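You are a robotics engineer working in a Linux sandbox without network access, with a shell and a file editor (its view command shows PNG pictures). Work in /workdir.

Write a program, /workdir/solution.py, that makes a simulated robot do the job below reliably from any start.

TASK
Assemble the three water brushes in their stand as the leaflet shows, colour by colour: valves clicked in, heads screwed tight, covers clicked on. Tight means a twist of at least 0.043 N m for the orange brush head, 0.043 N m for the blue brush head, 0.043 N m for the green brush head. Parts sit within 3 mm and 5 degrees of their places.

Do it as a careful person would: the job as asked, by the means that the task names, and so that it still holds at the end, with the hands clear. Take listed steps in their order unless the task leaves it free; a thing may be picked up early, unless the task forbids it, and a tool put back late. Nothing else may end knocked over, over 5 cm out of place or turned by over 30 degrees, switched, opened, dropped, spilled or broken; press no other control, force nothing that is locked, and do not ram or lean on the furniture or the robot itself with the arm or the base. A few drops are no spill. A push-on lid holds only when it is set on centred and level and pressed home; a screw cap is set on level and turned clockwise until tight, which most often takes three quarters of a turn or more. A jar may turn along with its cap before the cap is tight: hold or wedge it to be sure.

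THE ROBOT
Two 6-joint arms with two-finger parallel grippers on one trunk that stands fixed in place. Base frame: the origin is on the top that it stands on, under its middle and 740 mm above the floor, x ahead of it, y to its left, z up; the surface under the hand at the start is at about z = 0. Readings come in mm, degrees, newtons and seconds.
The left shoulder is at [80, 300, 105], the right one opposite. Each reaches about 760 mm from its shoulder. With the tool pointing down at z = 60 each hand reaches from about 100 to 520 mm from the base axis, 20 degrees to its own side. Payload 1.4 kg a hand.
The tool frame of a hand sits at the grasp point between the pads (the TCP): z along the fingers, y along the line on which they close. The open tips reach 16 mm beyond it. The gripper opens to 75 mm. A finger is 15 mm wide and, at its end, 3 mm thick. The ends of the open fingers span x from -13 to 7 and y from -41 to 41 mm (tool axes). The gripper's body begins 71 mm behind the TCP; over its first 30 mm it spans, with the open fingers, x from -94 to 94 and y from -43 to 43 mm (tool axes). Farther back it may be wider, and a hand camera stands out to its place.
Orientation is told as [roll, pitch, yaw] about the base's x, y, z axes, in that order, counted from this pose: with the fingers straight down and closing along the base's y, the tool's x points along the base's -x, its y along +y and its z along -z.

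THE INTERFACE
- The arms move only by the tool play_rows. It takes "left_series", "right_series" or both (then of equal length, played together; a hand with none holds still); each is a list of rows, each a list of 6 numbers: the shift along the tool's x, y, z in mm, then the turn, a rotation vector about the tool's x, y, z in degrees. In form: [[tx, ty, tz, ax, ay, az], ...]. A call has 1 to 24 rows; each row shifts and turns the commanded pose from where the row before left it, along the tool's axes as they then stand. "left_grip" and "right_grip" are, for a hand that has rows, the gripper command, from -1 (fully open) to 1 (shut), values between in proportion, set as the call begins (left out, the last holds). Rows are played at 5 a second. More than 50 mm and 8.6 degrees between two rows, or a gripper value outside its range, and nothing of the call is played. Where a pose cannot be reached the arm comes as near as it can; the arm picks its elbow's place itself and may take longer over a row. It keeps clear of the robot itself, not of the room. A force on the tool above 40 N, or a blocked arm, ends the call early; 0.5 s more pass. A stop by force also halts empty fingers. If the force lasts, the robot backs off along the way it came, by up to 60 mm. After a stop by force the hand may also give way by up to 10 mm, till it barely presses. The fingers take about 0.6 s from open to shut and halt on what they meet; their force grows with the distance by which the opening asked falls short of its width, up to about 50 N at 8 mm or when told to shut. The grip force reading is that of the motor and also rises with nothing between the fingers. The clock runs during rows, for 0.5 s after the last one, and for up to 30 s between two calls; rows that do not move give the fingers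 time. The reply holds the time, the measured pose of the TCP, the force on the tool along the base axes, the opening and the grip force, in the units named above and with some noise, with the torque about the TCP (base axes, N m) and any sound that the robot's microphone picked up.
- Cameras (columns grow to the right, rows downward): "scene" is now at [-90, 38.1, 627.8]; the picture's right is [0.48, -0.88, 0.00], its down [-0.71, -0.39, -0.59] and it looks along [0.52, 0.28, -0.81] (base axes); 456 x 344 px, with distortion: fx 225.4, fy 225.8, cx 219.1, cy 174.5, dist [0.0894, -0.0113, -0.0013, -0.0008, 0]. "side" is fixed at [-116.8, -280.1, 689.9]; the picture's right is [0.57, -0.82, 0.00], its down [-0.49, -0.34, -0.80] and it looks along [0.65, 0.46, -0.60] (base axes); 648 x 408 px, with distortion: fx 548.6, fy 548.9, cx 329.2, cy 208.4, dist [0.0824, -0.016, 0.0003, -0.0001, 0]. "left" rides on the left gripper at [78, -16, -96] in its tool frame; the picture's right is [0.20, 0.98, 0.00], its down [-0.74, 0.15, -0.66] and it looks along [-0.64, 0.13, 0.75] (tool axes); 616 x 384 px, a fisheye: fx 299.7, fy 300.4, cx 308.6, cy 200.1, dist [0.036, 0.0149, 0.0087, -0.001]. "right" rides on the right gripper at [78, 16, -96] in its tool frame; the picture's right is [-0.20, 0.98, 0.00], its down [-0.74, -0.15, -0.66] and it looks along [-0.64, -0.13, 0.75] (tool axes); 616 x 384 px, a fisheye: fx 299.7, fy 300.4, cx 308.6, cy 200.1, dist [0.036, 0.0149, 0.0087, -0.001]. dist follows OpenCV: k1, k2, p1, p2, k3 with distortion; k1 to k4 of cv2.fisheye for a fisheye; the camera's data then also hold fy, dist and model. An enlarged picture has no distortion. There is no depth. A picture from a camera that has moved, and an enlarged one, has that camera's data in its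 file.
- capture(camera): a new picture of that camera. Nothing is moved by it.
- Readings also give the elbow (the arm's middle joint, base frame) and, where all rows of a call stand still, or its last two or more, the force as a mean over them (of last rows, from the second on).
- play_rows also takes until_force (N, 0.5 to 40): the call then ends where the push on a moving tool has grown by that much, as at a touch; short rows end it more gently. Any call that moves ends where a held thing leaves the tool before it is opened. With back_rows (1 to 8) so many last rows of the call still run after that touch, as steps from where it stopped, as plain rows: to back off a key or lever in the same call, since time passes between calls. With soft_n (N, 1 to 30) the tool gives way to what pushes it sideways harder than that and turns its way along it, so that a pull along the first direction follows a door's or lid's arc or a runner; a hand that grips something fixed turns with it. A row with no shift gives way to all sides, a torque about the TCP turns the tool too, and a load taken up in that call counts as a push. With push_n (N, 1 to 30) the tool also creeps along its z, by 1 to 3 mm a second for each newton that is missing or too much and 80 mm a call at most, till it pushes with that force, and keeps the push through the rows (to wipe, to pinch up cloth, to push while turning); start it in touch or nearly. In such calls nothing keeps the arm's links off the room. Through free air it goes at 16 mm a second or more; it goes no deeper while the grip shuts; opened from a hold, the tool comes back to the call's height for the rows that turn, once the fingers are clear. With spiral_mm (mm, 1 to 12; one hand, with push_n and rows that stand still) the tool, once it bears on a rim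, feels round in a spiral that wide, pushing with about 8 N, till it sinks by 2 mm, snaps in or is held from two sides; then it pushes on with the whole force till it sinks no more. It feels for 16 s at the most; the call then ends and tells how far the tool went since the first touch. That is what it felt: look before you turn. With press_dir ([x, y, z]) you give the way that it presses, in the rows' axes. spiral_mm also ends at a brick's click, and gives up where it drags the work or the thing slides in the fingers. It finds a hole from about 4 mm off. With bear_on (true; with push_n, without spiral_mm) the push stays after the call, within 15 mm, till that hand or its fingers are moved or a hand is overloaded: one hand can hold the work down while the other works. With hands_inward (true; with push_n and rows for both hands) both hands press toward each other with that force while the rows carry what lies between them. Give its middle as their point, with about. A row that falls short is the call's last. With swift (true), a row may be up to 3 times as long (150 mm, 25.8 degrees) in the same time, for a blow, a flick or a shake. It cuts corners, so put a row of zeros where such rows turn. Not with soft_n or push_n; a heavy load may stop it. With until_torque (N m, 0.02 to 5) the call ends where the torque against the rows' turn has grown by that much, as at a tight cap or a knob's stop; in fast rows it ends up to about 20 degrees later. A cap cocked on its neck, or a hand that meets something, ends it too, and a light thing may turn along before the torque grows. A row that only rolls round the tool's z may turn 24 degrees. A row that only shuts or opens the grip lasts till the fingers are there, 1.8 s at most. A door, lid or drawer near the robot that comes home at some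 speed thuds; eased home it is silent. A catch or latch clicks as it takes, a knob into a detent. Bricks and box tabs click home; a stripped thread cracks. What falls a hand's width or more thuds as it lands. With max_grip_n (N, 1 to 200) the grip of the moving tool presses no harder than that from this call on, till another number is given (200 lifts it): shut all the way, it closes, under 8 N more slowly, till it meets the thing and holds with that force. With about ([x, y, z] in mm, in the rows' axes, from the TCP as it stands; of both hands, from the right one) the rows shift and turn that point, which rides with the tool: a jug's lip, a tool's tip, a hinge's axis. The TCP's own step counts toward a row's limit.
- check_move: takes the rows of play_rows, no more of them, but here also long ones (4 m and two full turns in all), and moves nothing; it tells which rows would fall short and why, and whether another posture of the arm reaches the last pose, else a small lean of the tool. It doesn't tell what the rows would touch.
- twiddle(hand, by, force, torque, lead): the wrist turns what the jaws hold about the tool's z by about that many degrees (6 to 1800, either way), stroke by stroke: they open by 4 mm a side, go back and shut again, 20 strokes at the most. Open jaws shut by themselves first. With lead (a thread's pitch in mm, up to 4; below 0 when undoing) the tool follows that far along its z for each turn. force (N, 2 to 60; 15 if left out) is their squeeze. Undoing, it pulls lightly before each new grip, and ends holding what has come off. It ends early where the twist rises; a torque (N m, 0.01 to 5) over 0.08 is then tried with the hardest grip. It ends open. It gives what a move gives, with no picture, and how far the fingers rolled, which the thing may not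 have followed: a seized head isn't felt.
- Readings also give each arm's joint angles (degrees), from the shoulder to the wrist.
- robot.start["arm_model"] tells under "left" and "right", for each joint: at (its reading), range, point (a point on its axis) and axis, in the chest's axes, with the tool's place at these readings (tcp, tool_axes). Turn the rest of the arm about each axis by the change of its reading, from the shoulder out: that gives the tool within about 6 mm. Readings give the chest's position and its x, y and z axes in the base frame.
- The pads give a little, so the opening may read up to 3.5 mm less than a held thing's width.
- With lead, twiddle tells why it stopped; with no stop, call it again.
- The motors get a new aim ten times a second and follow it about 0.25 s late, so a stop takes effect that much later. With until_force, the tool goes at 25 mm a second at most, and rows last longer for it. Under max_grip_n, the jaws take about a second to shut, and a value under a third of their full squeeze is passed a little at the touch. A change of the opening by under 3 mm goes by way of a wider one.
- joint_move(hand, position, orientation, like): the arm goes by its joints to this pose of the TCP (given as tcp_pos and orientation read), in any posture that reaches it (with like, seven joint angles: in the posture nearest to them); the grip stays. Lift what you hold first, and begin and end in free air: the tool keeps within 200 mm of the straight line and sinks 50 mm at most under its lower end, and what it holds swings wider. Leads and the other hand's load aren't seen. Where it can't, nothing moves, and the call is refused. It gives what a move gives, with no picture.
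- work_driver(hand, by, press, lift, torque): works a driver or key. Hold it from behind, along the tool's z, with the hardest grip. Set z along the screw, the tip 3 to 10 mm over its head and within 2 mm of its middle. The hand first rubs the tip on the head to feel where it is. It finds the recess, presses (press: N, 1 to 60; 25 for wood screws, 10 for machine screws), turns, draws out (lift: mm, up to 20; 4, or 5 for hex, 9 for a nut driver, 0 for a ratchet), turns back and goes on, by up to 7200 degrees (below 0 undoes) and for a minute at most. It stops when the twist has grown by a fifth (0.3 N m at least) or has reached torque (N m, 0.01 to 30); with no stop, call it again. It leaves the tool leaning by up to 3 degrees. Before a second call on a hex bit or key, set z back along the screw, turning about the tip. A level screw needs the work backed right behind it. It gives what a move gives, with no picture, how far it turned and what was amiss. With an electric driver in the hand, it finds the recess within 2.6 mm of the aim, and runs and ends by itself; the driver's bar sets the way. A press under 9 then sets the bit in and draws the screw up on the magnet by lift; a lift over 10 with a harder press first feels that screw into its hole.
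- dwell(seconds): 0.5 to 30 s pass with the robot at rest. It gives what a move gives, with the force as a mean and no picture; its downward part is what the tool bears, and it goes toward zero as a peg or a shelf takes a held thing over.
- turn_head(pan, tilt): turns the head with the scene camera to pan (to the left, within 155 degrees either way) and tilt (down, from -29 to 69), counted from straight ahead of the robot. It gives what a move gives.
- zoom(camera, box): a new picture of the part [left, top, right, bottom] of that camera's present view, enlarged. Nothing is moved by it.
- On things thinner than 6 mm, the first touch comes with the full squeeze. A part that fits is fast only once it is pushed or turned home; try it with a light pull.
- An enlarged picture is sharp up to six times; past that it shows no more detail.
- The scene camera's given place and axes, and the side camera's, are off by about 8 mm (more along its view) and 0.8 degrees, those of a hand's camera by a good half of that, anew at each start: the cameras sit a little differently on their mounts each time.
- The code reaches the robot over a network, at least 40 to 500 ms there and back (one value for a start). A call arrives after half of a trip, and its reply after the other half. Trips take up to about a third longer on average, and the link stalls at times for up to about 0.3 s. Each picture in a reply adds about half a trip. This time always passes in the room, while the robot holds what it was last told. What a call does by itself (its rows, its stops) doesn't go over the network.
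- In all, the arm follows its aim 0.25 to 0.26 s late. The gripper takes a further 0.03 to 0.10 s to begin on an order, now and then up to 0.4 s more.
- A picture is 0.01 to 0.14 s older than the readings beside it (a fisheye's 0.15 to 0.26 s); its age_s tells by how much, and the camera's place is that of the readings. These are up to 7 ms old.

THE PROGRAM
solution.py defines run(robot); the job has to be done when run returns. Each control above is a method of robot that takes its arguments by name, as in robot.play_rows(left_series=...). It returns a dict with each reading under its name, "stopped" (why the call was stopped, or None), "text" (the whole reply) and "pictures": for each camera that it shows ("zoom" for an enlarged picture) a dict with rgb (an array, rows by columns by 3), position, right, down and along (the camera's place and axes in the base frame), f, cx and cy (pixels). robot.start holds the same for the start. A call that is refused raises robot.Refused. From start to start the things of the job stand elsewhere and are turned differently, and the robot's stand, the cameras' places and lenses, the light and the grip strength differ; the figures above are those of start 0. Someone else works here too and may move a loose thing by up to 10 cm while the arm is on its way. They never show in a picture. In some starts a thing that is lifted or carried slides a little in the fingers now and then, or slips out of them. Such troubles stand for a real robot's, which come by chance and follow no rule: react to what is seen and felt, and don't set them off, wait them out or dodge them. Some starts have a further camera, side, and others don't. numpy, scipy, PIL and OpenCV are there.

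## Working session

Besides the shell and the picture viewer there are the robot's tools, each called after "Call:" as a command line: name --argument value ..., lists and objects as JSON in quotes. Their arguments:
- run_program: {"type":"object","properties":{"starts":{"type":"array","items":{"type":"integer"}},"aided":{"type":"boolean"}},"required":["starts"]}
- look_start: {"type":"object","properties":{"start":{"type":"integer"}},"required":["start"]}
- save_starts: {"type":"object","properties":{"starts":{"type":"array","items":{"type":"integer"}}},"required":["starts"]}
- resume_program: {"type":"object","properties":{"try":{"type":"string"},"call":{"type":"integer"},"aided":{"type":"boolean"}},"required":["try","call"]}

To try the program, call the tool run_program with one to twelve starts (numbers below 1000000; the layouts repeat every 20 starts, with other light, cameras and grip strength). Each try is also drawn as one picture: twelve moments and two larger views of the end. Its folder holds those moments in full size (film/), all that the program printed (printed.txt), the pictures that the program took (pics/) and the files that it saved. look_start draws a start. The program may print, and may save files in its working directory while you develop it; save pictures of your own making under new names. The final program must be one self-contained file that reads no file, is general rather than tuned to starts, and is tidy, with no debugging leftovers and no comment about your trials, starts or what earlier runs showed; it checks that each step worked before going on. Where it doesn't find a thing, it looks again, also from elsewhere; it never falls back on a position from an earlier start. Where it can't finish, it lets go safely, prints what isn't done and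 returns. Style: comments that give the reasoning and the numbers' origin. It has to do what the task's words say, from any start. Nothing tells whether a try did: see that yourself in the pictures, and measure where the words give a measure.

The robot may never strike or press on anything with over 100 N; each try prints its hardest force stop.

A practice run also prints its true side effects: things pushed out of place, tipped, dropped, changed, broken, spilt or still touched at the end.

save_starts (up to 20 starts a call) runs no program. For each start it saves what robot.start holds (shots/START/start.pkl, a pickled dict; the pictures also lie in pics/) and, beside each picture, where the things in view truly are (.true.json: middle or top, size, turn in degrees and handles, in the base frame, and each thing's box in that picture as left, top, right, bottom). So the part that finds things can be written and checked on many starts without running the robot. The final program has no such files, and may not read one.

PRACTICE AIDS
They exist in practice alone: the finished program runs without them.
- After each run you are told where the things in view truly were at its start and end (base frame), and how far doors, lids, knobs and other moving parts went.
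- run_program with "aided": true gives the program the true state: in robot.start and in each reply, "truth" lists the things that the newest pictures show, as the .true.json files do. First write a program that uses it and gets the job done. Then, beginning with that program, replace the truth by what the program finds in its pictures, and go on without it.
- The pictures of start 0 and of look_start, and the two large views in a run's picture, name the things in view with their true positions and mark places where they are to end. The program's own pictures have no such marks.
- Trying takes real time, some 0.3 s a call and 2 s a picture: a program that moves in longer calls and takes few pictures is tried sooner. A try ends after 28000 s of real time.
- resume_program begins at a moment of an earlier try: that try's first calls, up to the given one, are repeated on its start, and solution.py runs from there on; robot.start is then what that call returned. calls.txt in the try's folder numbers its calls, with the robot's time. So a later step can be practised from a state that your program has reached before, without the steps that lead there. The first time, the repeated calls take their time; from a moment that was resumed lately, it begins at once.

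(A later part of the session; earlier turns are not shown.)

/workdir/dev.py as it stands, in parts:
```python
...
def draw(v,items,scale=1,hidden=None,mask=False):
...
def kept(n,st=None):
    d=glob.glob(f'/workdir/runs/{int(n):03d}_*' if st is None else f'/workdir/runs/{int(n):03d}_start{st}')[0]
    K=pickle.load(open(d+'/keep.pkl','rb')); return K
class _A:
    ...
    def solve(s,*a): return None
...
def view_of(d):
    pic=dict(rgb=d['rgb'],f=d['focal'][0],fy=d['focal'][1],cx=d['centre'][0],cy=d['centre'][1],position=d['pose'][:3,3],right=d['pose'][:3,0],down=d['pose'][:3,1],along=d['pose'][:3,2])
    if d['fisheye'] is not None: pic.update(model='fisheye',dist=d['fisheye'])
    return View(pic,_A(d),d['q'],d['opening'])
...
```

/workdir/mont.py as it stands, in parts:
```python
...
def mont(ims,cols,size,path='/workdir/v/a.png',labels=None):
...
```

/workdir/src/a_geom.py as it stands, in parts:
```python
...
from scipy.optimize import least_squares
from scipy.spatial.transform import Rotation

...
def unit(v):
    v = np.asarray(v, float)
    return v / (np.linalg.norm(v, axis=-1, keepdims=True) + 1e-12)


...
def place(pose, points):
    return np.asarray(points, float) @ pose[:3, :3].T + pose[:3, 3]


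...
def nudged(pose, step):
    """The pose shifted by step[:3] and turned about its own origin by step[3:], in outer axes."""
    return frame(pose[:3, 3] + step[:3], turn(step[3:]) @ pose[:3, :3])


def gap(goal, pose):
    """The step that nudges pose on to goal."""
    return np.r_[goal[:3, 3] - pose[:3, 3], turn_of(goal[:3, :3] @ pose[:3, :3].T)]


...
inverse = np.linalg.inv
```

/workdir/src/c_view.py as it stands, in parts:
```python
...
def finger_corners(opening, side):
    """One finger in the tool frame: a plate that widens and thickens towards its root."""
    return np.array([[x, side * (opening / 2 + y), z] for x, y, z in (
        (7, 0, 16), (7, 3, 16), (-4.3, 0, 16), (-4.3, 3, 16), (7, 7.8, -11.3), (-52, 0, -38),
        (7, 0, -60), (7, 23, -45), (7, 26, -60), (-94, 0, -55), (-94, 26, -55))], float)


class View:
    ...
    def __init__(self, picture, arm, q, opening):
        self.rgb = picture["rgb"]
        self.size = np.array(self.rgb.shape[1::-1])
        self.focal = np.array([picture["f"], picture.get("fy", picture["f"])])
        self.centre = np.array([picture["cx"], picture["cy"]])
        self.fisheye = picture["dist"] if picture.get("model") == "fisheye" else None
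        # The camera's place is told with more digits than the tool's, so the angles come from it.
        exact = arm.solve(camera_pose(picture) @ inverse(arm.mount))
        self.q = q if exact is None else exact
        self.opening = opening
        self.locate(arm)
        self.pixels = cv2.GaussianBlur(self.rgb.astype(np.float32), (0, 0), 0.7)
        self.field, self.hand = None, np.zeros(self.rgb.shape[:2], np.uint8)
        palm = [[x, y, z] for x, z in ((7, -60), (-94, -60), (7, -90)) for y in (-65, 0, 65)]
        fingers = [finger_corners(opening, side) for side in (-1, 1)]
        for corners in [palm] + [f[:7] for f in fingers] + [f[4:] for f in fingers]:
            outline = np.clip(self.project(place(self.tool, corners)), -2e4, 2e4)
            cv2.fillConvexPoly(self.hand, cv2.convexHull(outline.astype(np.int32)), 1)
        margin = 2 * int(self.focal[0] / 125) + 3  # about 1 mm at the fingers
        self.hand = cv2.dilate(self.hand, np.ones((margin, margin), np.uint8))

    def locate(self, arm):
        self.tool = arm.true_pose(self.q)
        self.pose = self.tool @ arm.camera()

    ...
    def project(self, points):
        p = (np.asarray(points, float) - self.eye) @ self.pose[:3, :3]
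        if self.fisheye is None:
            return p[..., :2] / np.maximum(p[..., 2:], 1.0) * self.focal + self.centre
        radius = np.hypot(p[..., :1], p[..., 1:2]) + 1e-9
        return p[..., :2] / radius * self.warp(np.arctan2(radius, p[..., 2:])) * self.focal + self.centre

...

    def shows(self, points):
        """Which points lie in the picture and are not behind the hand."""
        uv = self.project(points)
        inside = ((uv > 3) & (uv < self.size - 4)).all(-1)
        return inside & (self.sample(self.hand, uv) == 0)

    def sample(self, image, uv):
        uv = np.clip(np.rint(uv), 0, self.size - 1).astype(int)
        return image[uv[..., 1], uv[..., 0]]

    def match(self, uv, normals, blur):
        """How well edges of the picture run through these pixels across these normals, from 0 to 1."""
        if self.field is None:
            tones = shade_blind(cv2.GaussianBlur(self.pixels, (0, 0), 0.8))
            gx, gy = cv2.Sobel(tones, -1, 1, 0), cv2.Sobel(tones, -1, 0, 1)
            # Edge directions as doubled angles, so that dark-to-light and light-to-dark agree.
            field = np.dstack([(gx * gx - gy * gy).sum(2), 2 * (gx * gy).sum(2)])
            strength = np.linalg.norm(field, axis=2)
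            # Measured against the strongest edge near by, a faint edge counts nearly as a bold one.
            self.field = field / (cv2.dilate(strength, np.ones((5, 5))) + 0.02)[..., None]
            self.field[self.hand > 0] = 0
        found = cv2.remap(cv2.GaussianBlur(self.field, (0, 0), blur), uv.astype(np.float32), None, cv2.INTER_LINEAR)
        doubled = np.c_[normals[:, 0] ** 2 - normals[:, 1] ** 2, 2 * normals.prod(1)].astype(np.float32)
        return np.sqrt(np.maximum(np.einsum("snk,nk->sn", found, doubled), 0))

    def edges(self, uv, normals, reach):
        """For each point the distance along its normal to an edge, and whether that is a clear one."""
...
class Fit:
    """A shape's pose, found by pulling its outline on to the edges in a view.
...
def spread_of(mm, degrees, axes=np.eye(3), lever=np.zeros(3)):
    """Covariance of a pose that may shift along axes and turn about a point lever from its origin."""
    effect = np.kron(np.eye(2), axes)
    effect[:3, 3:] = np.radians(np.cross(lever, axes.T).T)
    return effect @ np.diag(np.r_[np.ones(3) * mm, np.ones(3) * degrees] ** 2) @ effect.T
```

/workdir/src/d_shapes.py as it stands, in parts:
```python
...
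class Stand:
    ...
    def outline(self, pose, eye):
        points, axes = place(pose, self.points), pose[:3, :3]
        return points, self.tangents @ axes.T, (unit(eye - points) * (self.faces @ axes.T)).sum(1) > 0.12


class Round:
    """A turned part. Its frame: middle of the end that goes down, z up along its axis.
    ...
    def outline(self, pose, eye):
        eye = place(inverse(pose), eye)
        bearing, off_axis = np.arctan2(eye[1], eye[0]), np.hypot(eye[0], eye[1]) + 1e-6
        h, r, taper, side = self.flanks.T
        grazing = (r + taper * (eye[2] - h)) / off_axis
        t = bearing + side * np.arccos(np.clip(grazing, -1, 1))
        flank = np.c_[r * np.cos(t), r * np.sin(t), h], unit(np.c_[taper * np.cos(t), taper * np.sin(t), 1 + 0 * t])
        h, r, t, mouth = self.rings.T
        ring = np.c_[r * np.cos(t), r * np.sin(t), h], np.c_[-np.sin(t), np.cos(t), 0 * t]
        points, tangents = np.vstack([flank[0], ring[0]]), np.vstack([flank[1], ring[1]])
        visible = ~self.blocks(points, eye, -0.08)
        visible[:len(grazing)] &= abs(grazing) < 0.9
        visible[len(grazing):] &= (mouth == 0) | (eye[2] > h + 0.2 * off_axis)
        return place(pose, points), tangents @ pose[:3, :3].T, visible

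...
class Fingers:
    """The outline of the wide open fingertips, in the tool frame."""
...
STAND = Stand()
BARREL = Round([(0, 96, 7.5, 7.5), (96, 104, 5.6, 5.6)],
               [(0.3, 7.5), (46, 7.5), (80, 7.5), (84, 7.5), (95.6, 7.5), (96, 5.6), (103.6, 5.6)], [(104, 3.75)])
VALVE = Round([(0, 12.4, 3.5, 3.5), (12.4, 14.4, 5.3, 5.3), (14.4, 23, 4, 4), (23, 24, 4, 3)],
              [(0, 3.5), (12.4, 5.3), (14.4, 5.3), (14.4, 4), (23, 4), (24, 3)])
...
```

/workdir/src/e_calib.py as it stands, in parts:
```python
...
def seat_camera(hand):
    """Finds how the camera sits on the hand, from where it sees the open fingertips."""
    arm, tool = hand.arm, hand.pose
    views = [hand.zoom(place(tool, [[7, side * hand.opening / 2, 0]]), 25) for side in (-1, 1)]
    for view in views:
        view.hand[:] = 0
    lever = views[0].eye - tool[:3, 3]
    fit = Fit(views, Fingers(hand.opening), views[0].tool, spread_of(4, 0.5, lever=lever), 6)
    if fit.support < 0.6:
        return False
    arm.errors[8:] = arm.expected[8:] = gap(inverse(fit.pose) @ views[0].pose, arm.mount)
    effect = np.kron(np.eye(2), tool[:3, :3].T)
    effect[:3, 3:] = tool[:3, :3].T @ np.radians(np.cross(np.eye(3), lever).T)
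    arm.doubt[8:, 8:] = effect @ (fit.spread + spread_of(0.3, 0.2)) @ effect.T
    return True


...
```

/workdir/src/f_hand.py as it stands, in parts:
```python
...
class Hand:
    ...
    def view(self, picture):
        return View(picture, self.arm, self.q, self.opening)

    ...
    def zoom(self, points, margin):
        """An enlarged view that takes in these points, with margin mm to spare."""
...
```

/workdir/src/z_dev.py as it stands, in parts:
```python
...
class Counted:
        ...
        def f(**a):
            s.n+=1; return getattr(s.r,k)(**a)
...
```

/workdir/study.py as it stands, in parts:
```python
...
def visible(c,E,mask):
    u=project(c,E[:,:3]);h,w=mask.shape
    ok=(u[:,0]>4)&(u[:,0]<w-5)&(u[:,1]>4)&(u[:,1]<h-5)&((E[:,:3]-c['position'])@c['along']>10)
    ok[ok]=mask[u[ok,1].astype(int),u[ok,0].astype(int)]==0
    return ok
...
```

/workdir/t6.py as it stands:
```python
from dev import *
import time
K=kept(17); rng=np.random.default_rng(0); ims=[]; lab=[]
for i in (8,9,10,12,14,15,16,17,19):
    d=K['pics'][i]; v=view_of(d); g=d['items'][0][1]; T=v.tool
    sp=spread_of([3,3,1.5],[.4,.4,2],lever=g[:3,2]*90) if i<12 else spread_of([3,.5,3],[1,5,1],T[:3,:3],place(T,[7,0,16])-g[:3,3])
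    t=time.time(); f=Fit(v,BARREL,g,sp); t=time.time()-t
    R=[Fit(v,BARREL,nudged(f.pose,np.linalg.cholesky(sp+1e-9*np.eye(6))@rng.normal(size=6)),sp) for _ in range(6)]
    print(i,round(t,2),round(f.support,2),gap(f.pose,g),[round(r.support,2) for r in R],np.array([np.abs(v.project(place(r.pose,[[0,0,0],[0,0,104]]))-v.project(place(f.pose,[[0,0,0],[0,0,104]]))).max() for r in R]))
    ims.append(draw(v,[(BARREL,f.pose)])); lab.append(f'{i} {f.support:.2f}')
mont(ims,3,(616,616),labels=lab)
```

View /workdir/v/a.png

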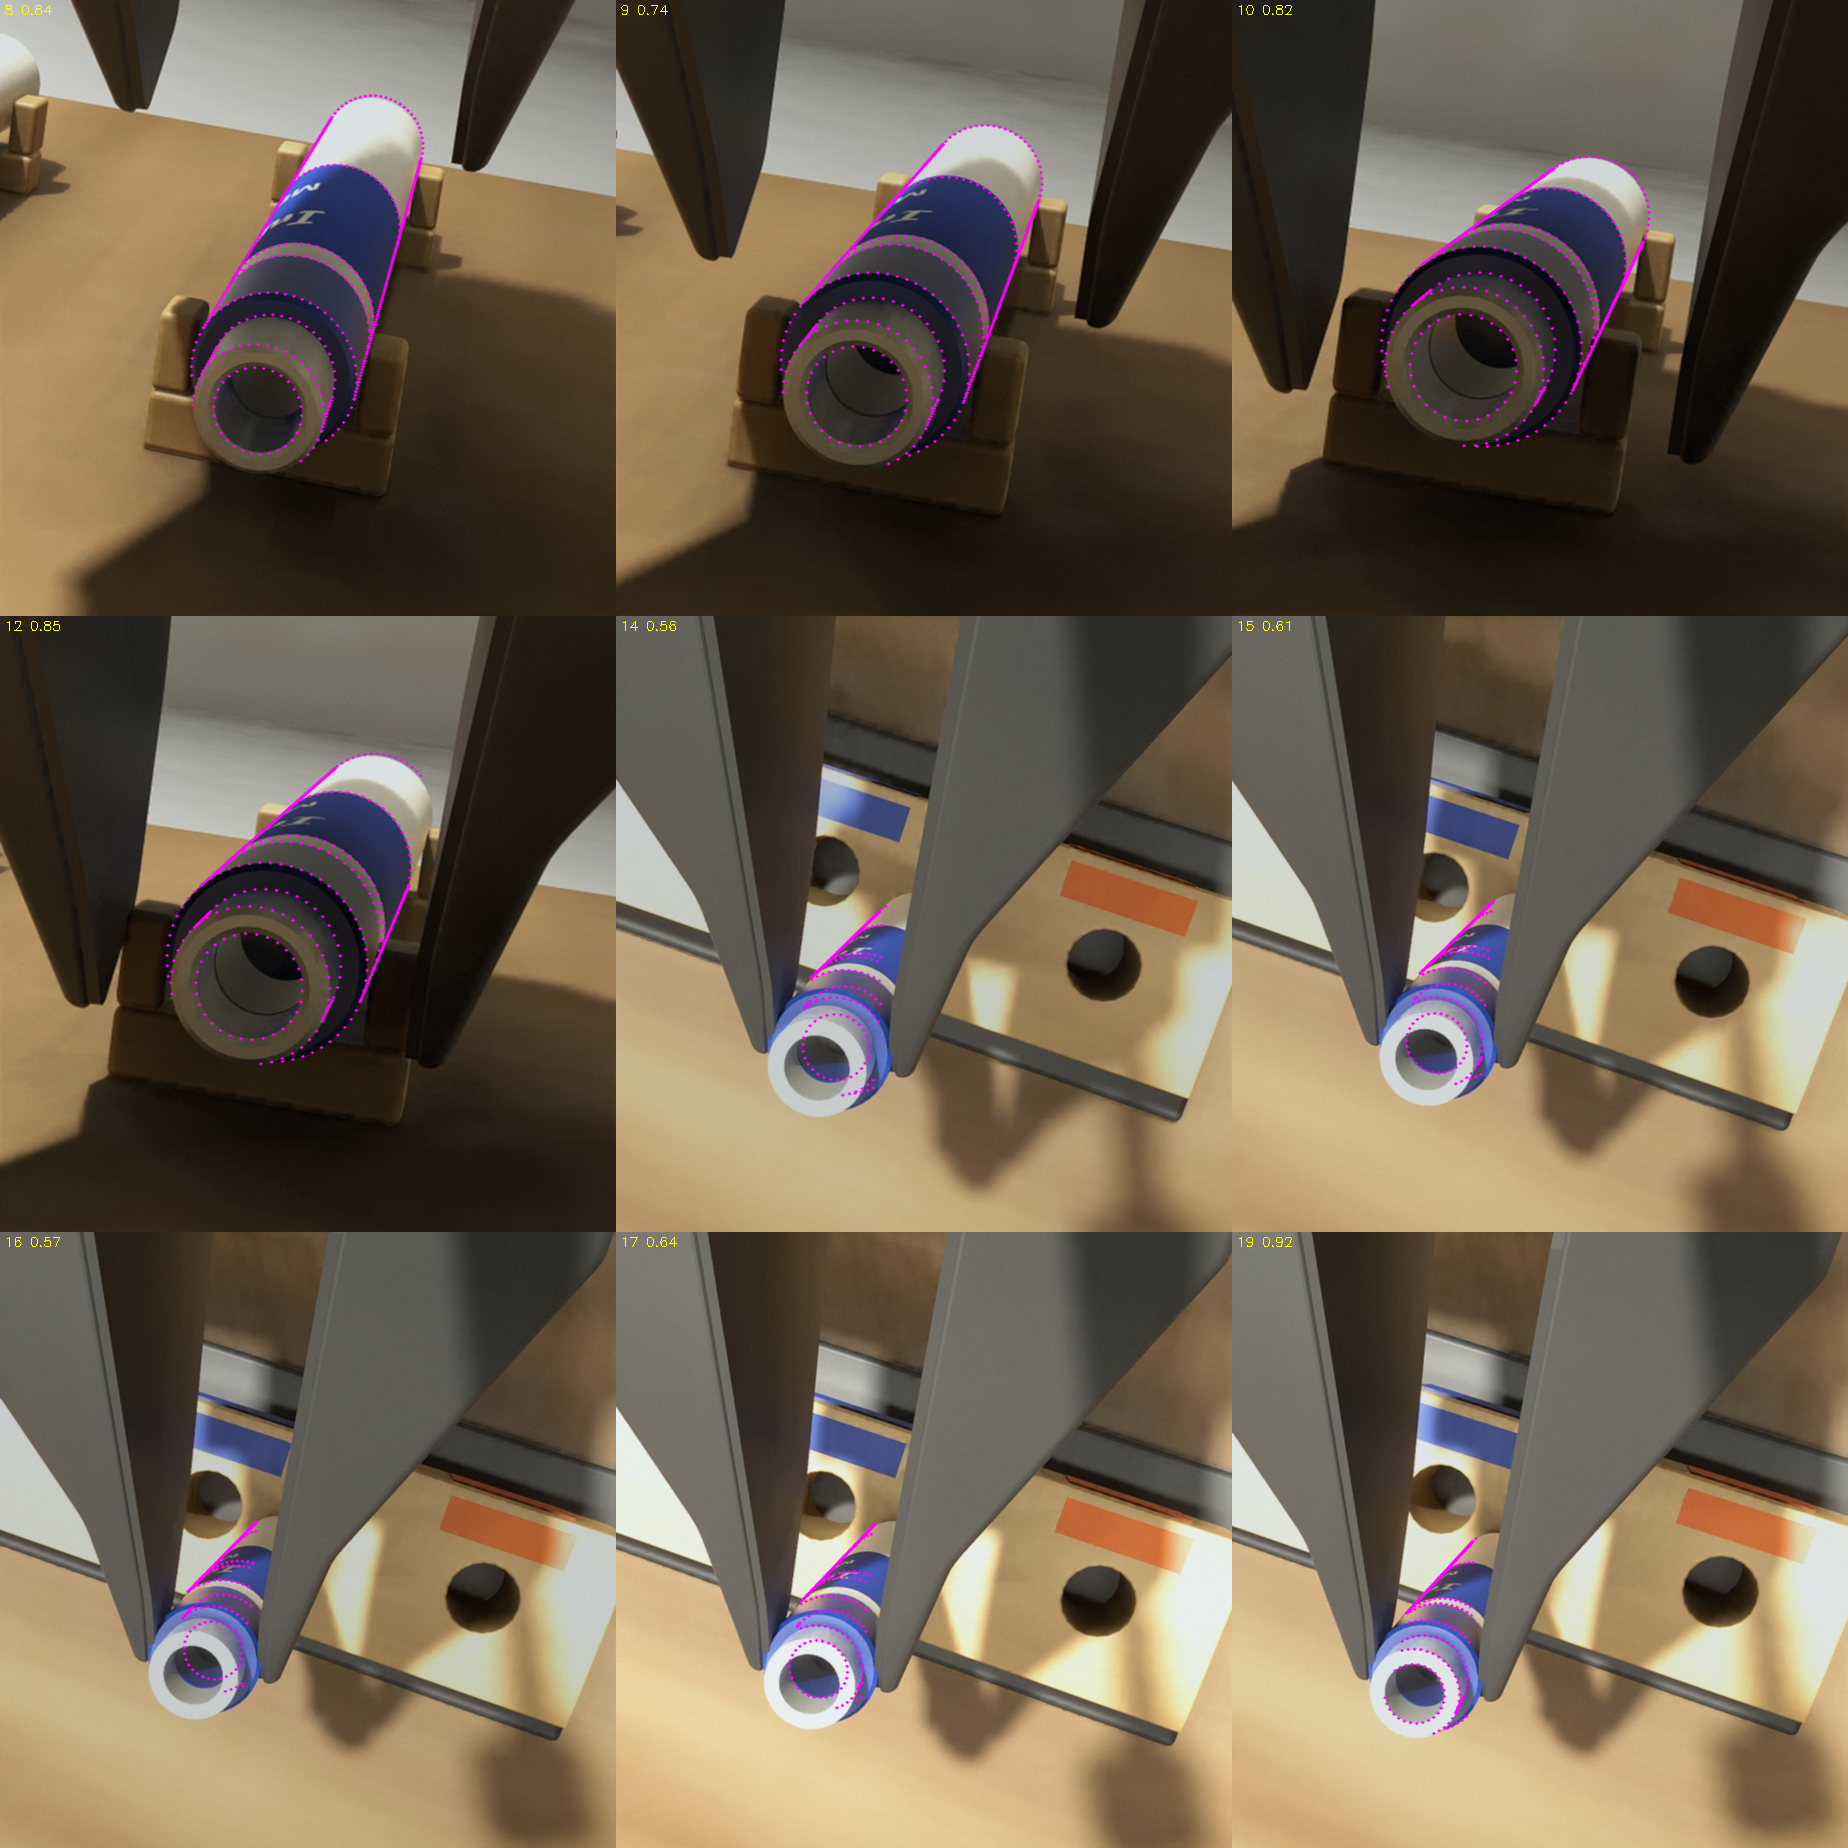

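```bash
cd /workdir && cat dims.py && python - <<'EOF'
s=open('src/c_view.py').read()
a=s.index('        self.field, self.hand = None'); b=s.index('    def locate(')
s=s[:a]+'''        self.field = None
        palm = [[x, y, z] for x in (7, -94) for y in (-65, 65) for z in (-60, -90)]
        fingers = [finger_corners(opening, side) for side in (-1, 1)]
        self.hand = [ConvexHull(corners).equations for corners in [palm] + [f[:7] for f in fingers] + [f[4:] for f in fingers]]

'''+s[b:]
a=s.index('    def shows('); b=s.index('    def match(')
s=s[:a]+'''    def shows(self, points):
        """Which points lie in the picture and are not behind the hand, or within 0.7 mm of that."""
        uv = self.project(points)
        shown = ((uv > 3) & (uv < self.size - 4)).all(-1)
        points, eye = place(inverse(self.tool), points), place(inverse(self.tool), self.eye)
        for faces in self.hand:
            # The sight line, from 0 at the point to 1 at the eye, is cut down to what is inside all faces.
            out, rate = points @ faces[:, :3].T + faces[:, 3] - 0.7, (eye - points) @ faces[:, :3].T
            cut = -out / (rate + 1e-9)
            shown &= np.where(rate < 0, cut, 0).max(1).clip(0) > np.where(rate >= 0, cut, 1).min(1).clip(max=1)
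        return shown

'''+s[b:]
s=s.replace("            self.field[self.hand > 0] = 0\n","")
open('src/c_view.py','w').write(s)
s=open('src/a_geom.py').read()
s=s.replace("from scipy.spatial.transform","from scipy.spatial import ConvexHull\nfrom scipy.spatial.transform")
open('src/a_geom.py','w').write(s)
EOF
python -c "
from dev import *
K=kept(17); d=K['pics'][10]; a=d['rgb'][::-1,::-1,::-1][230:480,120:370].astype(float); a=np.clip((a/255)**.6*300,0,255).astype(np.uint8)
b=K['pics'][22]['rgb'][::-1,::-1,::-1][270:550,70:350]
mont([a,np.ascontiguousarray(b)],2,(900,900))"
```

```text
from dev import *
def fitdims(make,d0,obs,prior,hid=None,its=4,spread=spread_of(1.5,.4),reach=5):
    d=dict(d0); names=list(d); poses=[p for v,p in obs]
    for it in range(its):
        sh=make(**d); H=0;g=0; sup=[]
        for k,(v,p) in enumerate(obs):
            f=Fit([v],sh,p,spread,reach,hid(p) if hid else None); poses[k]=f.pose; sup.append(round(f.support,2))
            P,T,ok=sh.outline(f.pose,v.eye); ok&=v.shows(P)
            if hid: ok&=~hid(p)(P,v.eye)
            u,n=v.trace(P[ok],T[ok]); e,cl=v.edges(u,n,6 if it<its-2 else 3)
            J=[((v.project(sh.outline(nudged(f.pose,1e-3*x),v.eye)[0][ok])-u)*n).sum(1)/1e-3 for x in np.eye(6)]
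            for nm in names:
                P2=make(**dict(d,**{nm:d[nm]+1e-5})).outline(f.pose,v.eye)[0]
                J.append(((v.project(P2[ok])-u)*n).sum(1)/1e-5 if len(P2)==len(P) else 0*e)
            J=np.array(J).T; w=cl/(1+(e/(3 if it<its-2 else 1))**2); A=J.T@(w[:,None]*J); b=J.T@(w*e)
            Si=np.linalg.inv(spread); A[:6,:6]+=Si; b[:6]-=Si@gap(f.pose,p); Kk=A[6:,:6]@np.linalg.inv(A[:6,:6])
            H=H+A[6:,6:]-Kk@A[:6,6:]; g=g+b[6:]-Kk@b[:6]
        pr=np.array([prior.get(nm,1.) for nm in names])**-2.
        st=np.linalg.solve(H+np.diag(pr),g-pr*np.array([d[nm]-d0[nm] for nm in names]))
        d={nm:d[nm]+s for nm,s in zip(names,st)}
    print(sup); print({k:round(float(x),2) for k,x in d.items()})
    return make(**d),poses
def obs(runs,word):
    o=[]
    for K in runs:
        for d in K['pics']:
            if word in d['tag'] and d.get('items'): o.append((view_of(d),d['items'][0][1]))
    return o
def crop(v,sh,p,scale=2,size=620,hid=None):
    im=draw(v,[(sh,p)],scale,hid); u=v.project(sh.outline(p,v.eye)[0]); c=(v.size-1-(u.min(0)+u.max(0))/2)*scale
    x,y=np.clip(c-size/2,0,v.size*scale-size).astype(int); return im[y:y+size,x:x+size]
if __name__=='__main__':
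    R=[kept(13,1),kept(12,9)]; e=.0137
    O=obs(R,'valve'); hid=lambda p:(lambda P,eye:P[:,2]<p[2,3]+11)
    sh,ps=fitdims(lambda f0,f1,rf,rs,c,rt:Round([(0,f0,3.5,3.5),(f0,f1,rf,rf),(f1,c,rs,rs),(c,24,rs,rt)],[(f0,rf),(f1,rf),(f1,rs),(c,rs),(24,rt)]),dict(f0=12+e,f1=14+2*e,rf=5.4+e,rs=4+e,c=23+e,rt=3+e),O,{},hid)
    ims=[crop(v,sh,p,2,480,hid(p)) for (v,_),p in zip(O,ps)][:4]
    O=obs(R,'head')
    sh,ps=fitdims(lambda r,h,ht,rt,r1,k,r2,top,r3:Round([(0,h,r,r),(h,ht,r,rt),(ht,k,r1,r2),(k,top,r2,r3)],[(0,r),(ht,r1),(top,r3)]),dict(r=8+e,h=22+e,ht=23+2*e,rt=7.2+e,r1=6.1+e,k=33+e,r2=6.1+e,top=48+e,r3=2+e),O,dict(r=.1,h=.01,rt=.01))
    ims+=[crop(v,sh,p,1,480) for (v,_),p in zip(O,ps)][:4]
    O=obs(R,'cover')
    sh,ps=fitdims(lambda r,h,rc,ht:Round([(0,h,r,r),(h,ht,rc,rc)],[(0,r),(h,rc),(ht,rc)]),dict(r=8.5+e,h=44+e,rc=8.5+e,ht=47+e),O,dict())
    ims+=[crop(v,sh,p,1,480) for (v,_),p in zip(O,ps)][:4]
    O=obs(R,'barrel')
    sh,ps=fitdims(lambda r,l0,l1,b0,b1,rn,top,rb,rc:Round([(0,b0,r,r),(b0,b1,rc,rc),(b1,top,rn,rn)],[(1,r),(l0,r),(l1,r),(b0,rc),(b1,rc),(b1+.5,rn),(top,rn)],[(104,rb)]),dict(r=7.5+e,l0=44+e,l1=80+e,b0=84+e,b1=95.5+2*e,rn=5.5+e,top=103.5+e,rb=3.8+e,rc=7.5+e),O,dict(),spread=spread_of(2.5,.6))
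    ims+=[crop(v,sh,p,1,616) for (v,_),p in zip(O,ps)][1:5]
    mont(ims,4,(480,480))
```

View /workdir/v/a.png

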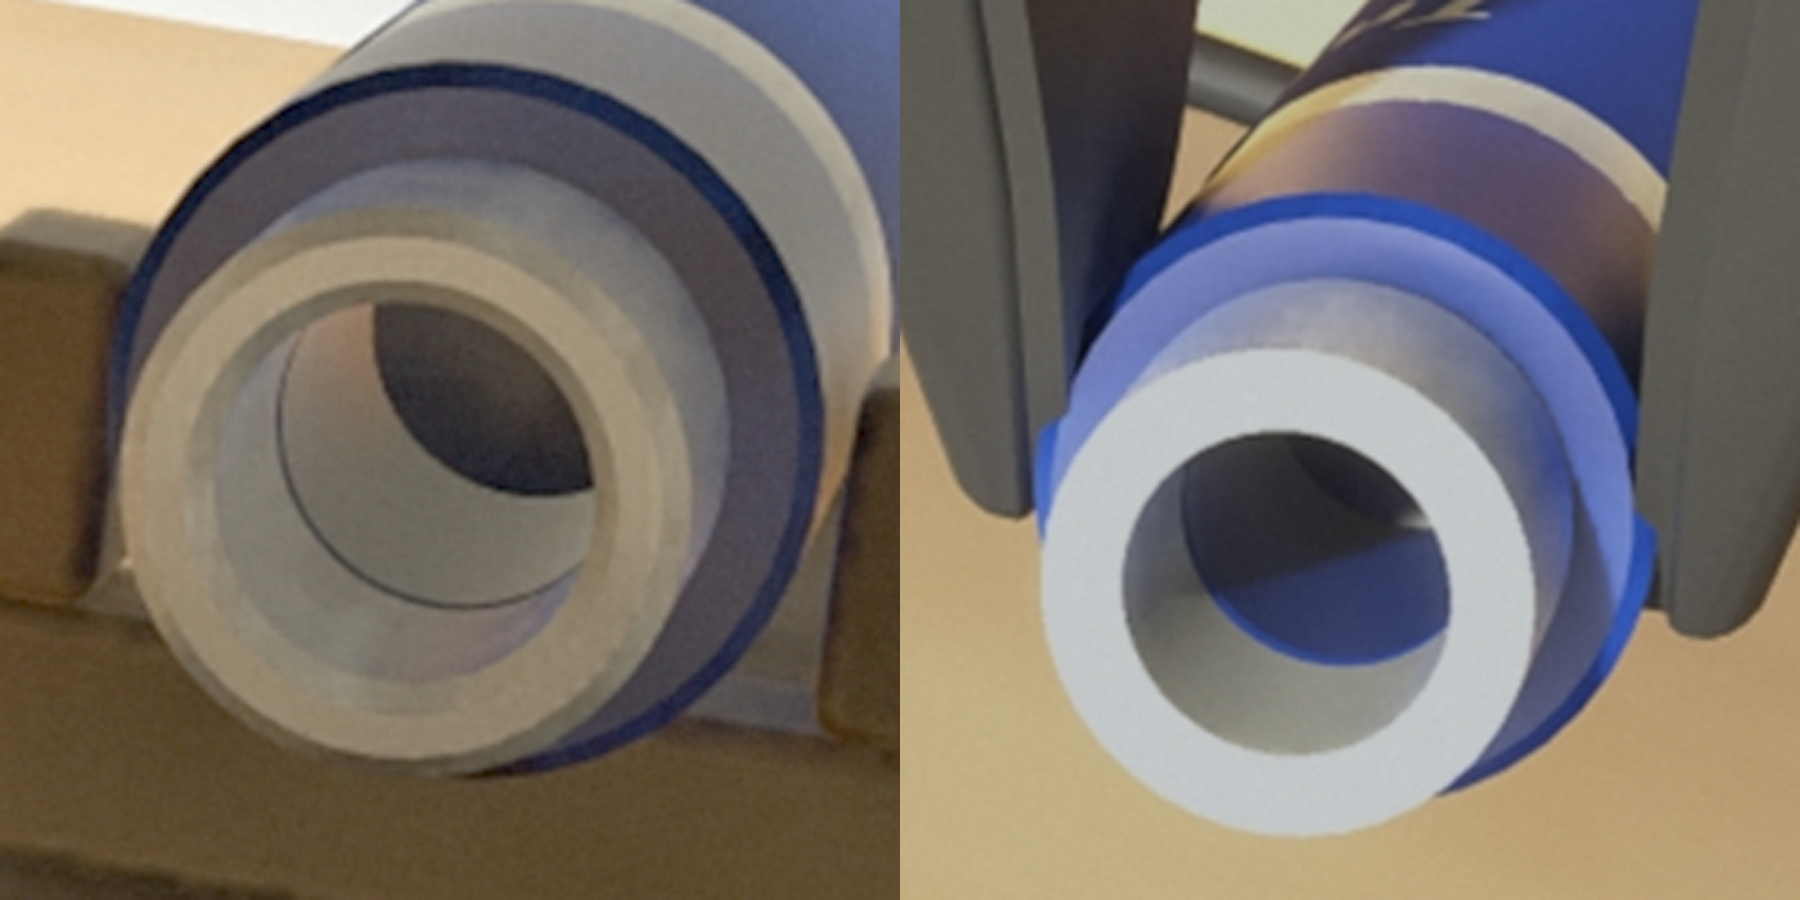

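```bash
cd /workdir && python - <<'EOF'
s=open('src/d_shapes.py').read()
s=s.replace("""        flank = np.c_[r * np.cos(t), r * np.sin(t), h], unit(np.c_[taper * np.cos(t), taper * np.sin(t), 1 + 0 * t])""","""        flank = np.c_[r * np.cos(t), r * np.sin(t), h], 0.8 * np.c_[taper * np.cos(t), taper * np.sin(t), 1 + 0 * t]""")
s=s.replace("""np.c_[-np.sin(t), np.cos(t), 0 * t]
""","""0.8 * np.c_[-np.sin(t), np.cos(t), 0 * t]
""")
s=s.replace("""        visible[len(grazing):] &= (mouth == 0) | (eye[2] > h + 0.2 * off_axis)
""","""        visible[len(grazing):] = np.where(mouth, eye[2] > h + 0.2 * off_axis, visible[len(grazing):])
""")
a=s.index('BARREL = Round'); b=s.index('VALVE = Round')
s=s[:a]+'''BARREL = Round([(0, 95.5, 7.5, 7.5), (95.5, 96, 7.5, 7), (96, 103.5, 5.5, 5.5), (103.5, 104, 5.5, 5)],
               [(0.5, 7.5), (46, 7.5), (80, 7.5), (84, 7.5), (95.5, 7.5), (96, 5.5), (103.5, 5.5)], [(103.5, 3.65)])
'''+s[b:]
open('src/d_shapes.py','w').write(s)
s=open('src/e_calib.py').read()
a=s.index('    views = [hand.zoom'); b=s.index('    if fit.support < 0.6')
s=s[:a]+'''    view = hand.zoom(place(tool, [[7, side * hand.opening / 2, 0] for side in (-1, 1)]), 15)
    view.hand = []
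    lever = view.eye - tool[:3, 3]
    fit = Fit(view, Fingers(hand.opening), view.tool, spread_of(4, 0.5, lever=lever))
'''+s[b:].replace('views[0]','view')
open('src/e_calib.py','w').write(s)
EOF
cat > dims.py <<'EOF'
from dev import *
def fitdims(make,d0,obs,prior,hid=None,its=4,spread=spread_of(1.5,.4)):
    d=dict(d0); names=list(d); poses=[p for v,p in obs]
    for it in range(its):
        sh=make(**d); H=0;g=0; sup=[]
        for k,(v,p) in enumerate(obs):
            f=Fit(v,sh,p,spread,hid(p) if hid else None); poses[k]=f.pose; sup.append(round(float(f.support),2))
            P,T,ok=sh.outline(f.pose,v.eye); ok&=v.shows(P)
            if hid: ok&=~hid(p)(P,v.eye)
            u=v.project(P[ok]); way=(v.project(P[ok]+.1*T[ok])-u)*10; n=unit(way)[:,::-1]*[-1,1]; e,cl=v.edges(u,n,4 if it<its-2 else 2.5)
            J=[((v.project(sh.outline(nudged(f.pose,1e-3*x),v.eye)[0][ok])-u)*n).sum(1)/1e-3 for x in np.eye(6)]
            for nm in names:
                P2=make(**dict(d,**{nm:d[nm]+1e-5})).outline(f.pose,v.eye)[0]
                J.append(((v.project(P2[ok])-u)*n).sum(1)/1e-5 if len(P2)==len(P) else 0*e)
            J=np.array(J).T; w=np.minimum(np.linalg.norm(way,axis=1)/4,1)*cl/(1+(e/(2 if it<its-2 else 1))**2); A=J.T@(w[:,None]*J); b=J.T@(w*e)
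            Si=np.linalg.inv(spread); A[:6,:6]+=Si; b[:6]-=Si@gap(f.pose,p); Kk=A[6:,:6]@np.linalg.inv(A[:6,:6])
            H=H+A[6:,6:]-Kk@A[:6,6:]; g=g+b[6:]-Kk@b[:6]
        pr=np.array([prior.get(nm,1.) for nm in names])**-2.
        st=np.linalg.solve(H+np.diag(pr),g-pr*np.array([d[nm]-d0[nm] for nm in names]))
        d={nm:d[nm]+s for nm,s in zip(names,st)}
    print(sup); print({k:round(float(x),2) for k,x in d.items()})
    return make(**d),poses
def obs(runs,word):
    o=[]
    for K in runs:
        for d in K['pics']:
            if word in d['tag'] and d.get('items'): o.append((view_of(d),d['items'][0][1]))
    return o
def crop(v,sh,p,scale=2,size=620,hid=None):
    im=draw(v,[(sh,p)],scale,hid); u=v.project(sh.outline(p,v.eye)[0]); c=(v.size-1-(u.min(0)+u.max(0))/2)*scale
    x,y=np.clip(c-size/2,0,v.size*scale-size).astype(int); return im[y:y+size,x:x+size]
EOF
python t6.py; cat > t7.py <<'EOF'
from dims import *
e=.0137
O=obs([kept(13,1),kept(12,9)],'barrel')+obs([kept(14),kept(17)],'lying')
K=kept(17)
for i in (19,):
    d=K['pics'][i]; v=view_of(d); g=d['items'][0][1]; T=v.tool
    O.append((v,Fit(v,BARREL,g,spread_of([3,1.5,3],[1,5,1],T[:3,:3],place(T,[7,0,16])-g[:3,3])).pose))
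sh,ps=fitdims(lambda r,l0,l1,b0,b1,rn,top,rb,rc,bot:Round([(0,b0,r,r),(b0,b1,rc,rc),(b1,b1+.5,rc,rc-.5),(b1+.5,top,rn,rn),(top,top+.5,rn,rn-.5)],[(bot,r),(l0,r),(l1,r),(b0,rc),(b1,rc),(b1+.5,rn),(top,rn)],[(top,rb)]),dict(r=7.5+e,l0=46+e,l1=80+e,b0=84+e,b1=95.5+2*e,rn=5.5+e,top=103.5+e,rb=3.65+e,rc=7.5+e,bot=.5),O,dict(top=.01,bot=.3),spread=spread_of(2.5,.6))
mont([crop(v,sh,p,1,616) for (v,_),p in zip(O,ps)][-8:],4,(480,480))
EOF
python t7.py
```

```text
8 0.31 0.91 [-1.04  0.05 -0.15 -0.    0.29  0.08] [np.float64(0.9), np.float64(0.91), np.float64(0.9), np.float64(0.91), np.float64(0.91), np.float64(0.9)] [0.11 0.05 0.27 0.13 0.04 0.16]
9 0.31 0.73 [-2.29 -0.02  0.   -0.    0.37  0.14] [np.float64(0.74), np.float64(0.73), np.float64(0.73), np.float64(0.74), np.float64(0.73), np.float64(0.72)] [0.02 0.05 0.03 0.02 0.03 0.03]
10 0.22 0.75 [-2.03 -0.02  0.01 -0.    0.21  0.12] [np.float64(0.74), np.float64(0.74), np.float64(0.74), np.float64(0.74), np.float64(0.74), np.float64(0.74)] [0.02 0.02 0.03 0.03 0.05 0.03]
12 0.27 0.71 [-2.74 -0.09  1.36  0.12 -0.46  0.13] [np.float64(0.71), np.float64(0.71), np.float64(0.71), np.float64(0.71), np.float64(0.71), np.float64(0.71)] [0.04 0.04 0.04 0.05 0.08 0.05]
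14 0.19 0.93 [-0.08 -0.02  4.89  1.41 -0.66  0.34] [np.float64(0.96), np.float64(0.96), np.float64(0.95), np.float64(0.94), np.float64(0.93), np.float64(0.96)] [0.48 0.89 0.36 0.72 0.88 0.97]
15 0.17 0.95 [-1.79 -3.41  4.75 -0.51  0.32  0.75] [np.float64(0.96), np.float64(0.96), np.float64(0.96), np.float64(0.97), np.float64(0.97), np.float64(0.96)] [0.27 0.12 0.09 0.13 0.22 0.08]
16 0.18 0.96 [-1.4  -2.78  4.86 -0.18  0.15  0.7 ] [np.float64(0.96), np.float64(0.96), np.float64(0.97), np.float64(0.97), np.float64(0.95), np.float64(0.96)] [0.19 0.06 0.29 0.36 0.04 0.04]
17 0.16 0.96 [-1.87 -3.74  5.65 -0.84  0.5   0.71] [np.float64(0.97), np.float64(0.97), np.float64(0.97), np.float64(0.97), np.float64(0.97), np.float64(0.97)] [0.09 0.22 0.1  0.13 0.09 0.19]
19 0.18 0.95 [-3.16 -6.13  5.21 -2.11  1.26  1.01] [np.float64(0.96), np.float64(0.95), np.float64(0.94), np.float64(0.94), np.float64(0.94), np.float64(0.94)] [0.26 0.18 0.2  0.22 0.21 0.23]
[0.92, 0.87, 0.95, 0.89, 0.88, 0.9, 0.95, 0.93, 0.93, 0.94, 0.93, 0.93, 0.96]
{'r': 7.59, 'l0': 45.38, 'l1': 79.73, 'b0': 83.92, 'b1': 95.63, 'rn': 5.6, 'top': 103.51, 'rb': 3.72, 'rc': 7.5, 'bot': 0.7}
```

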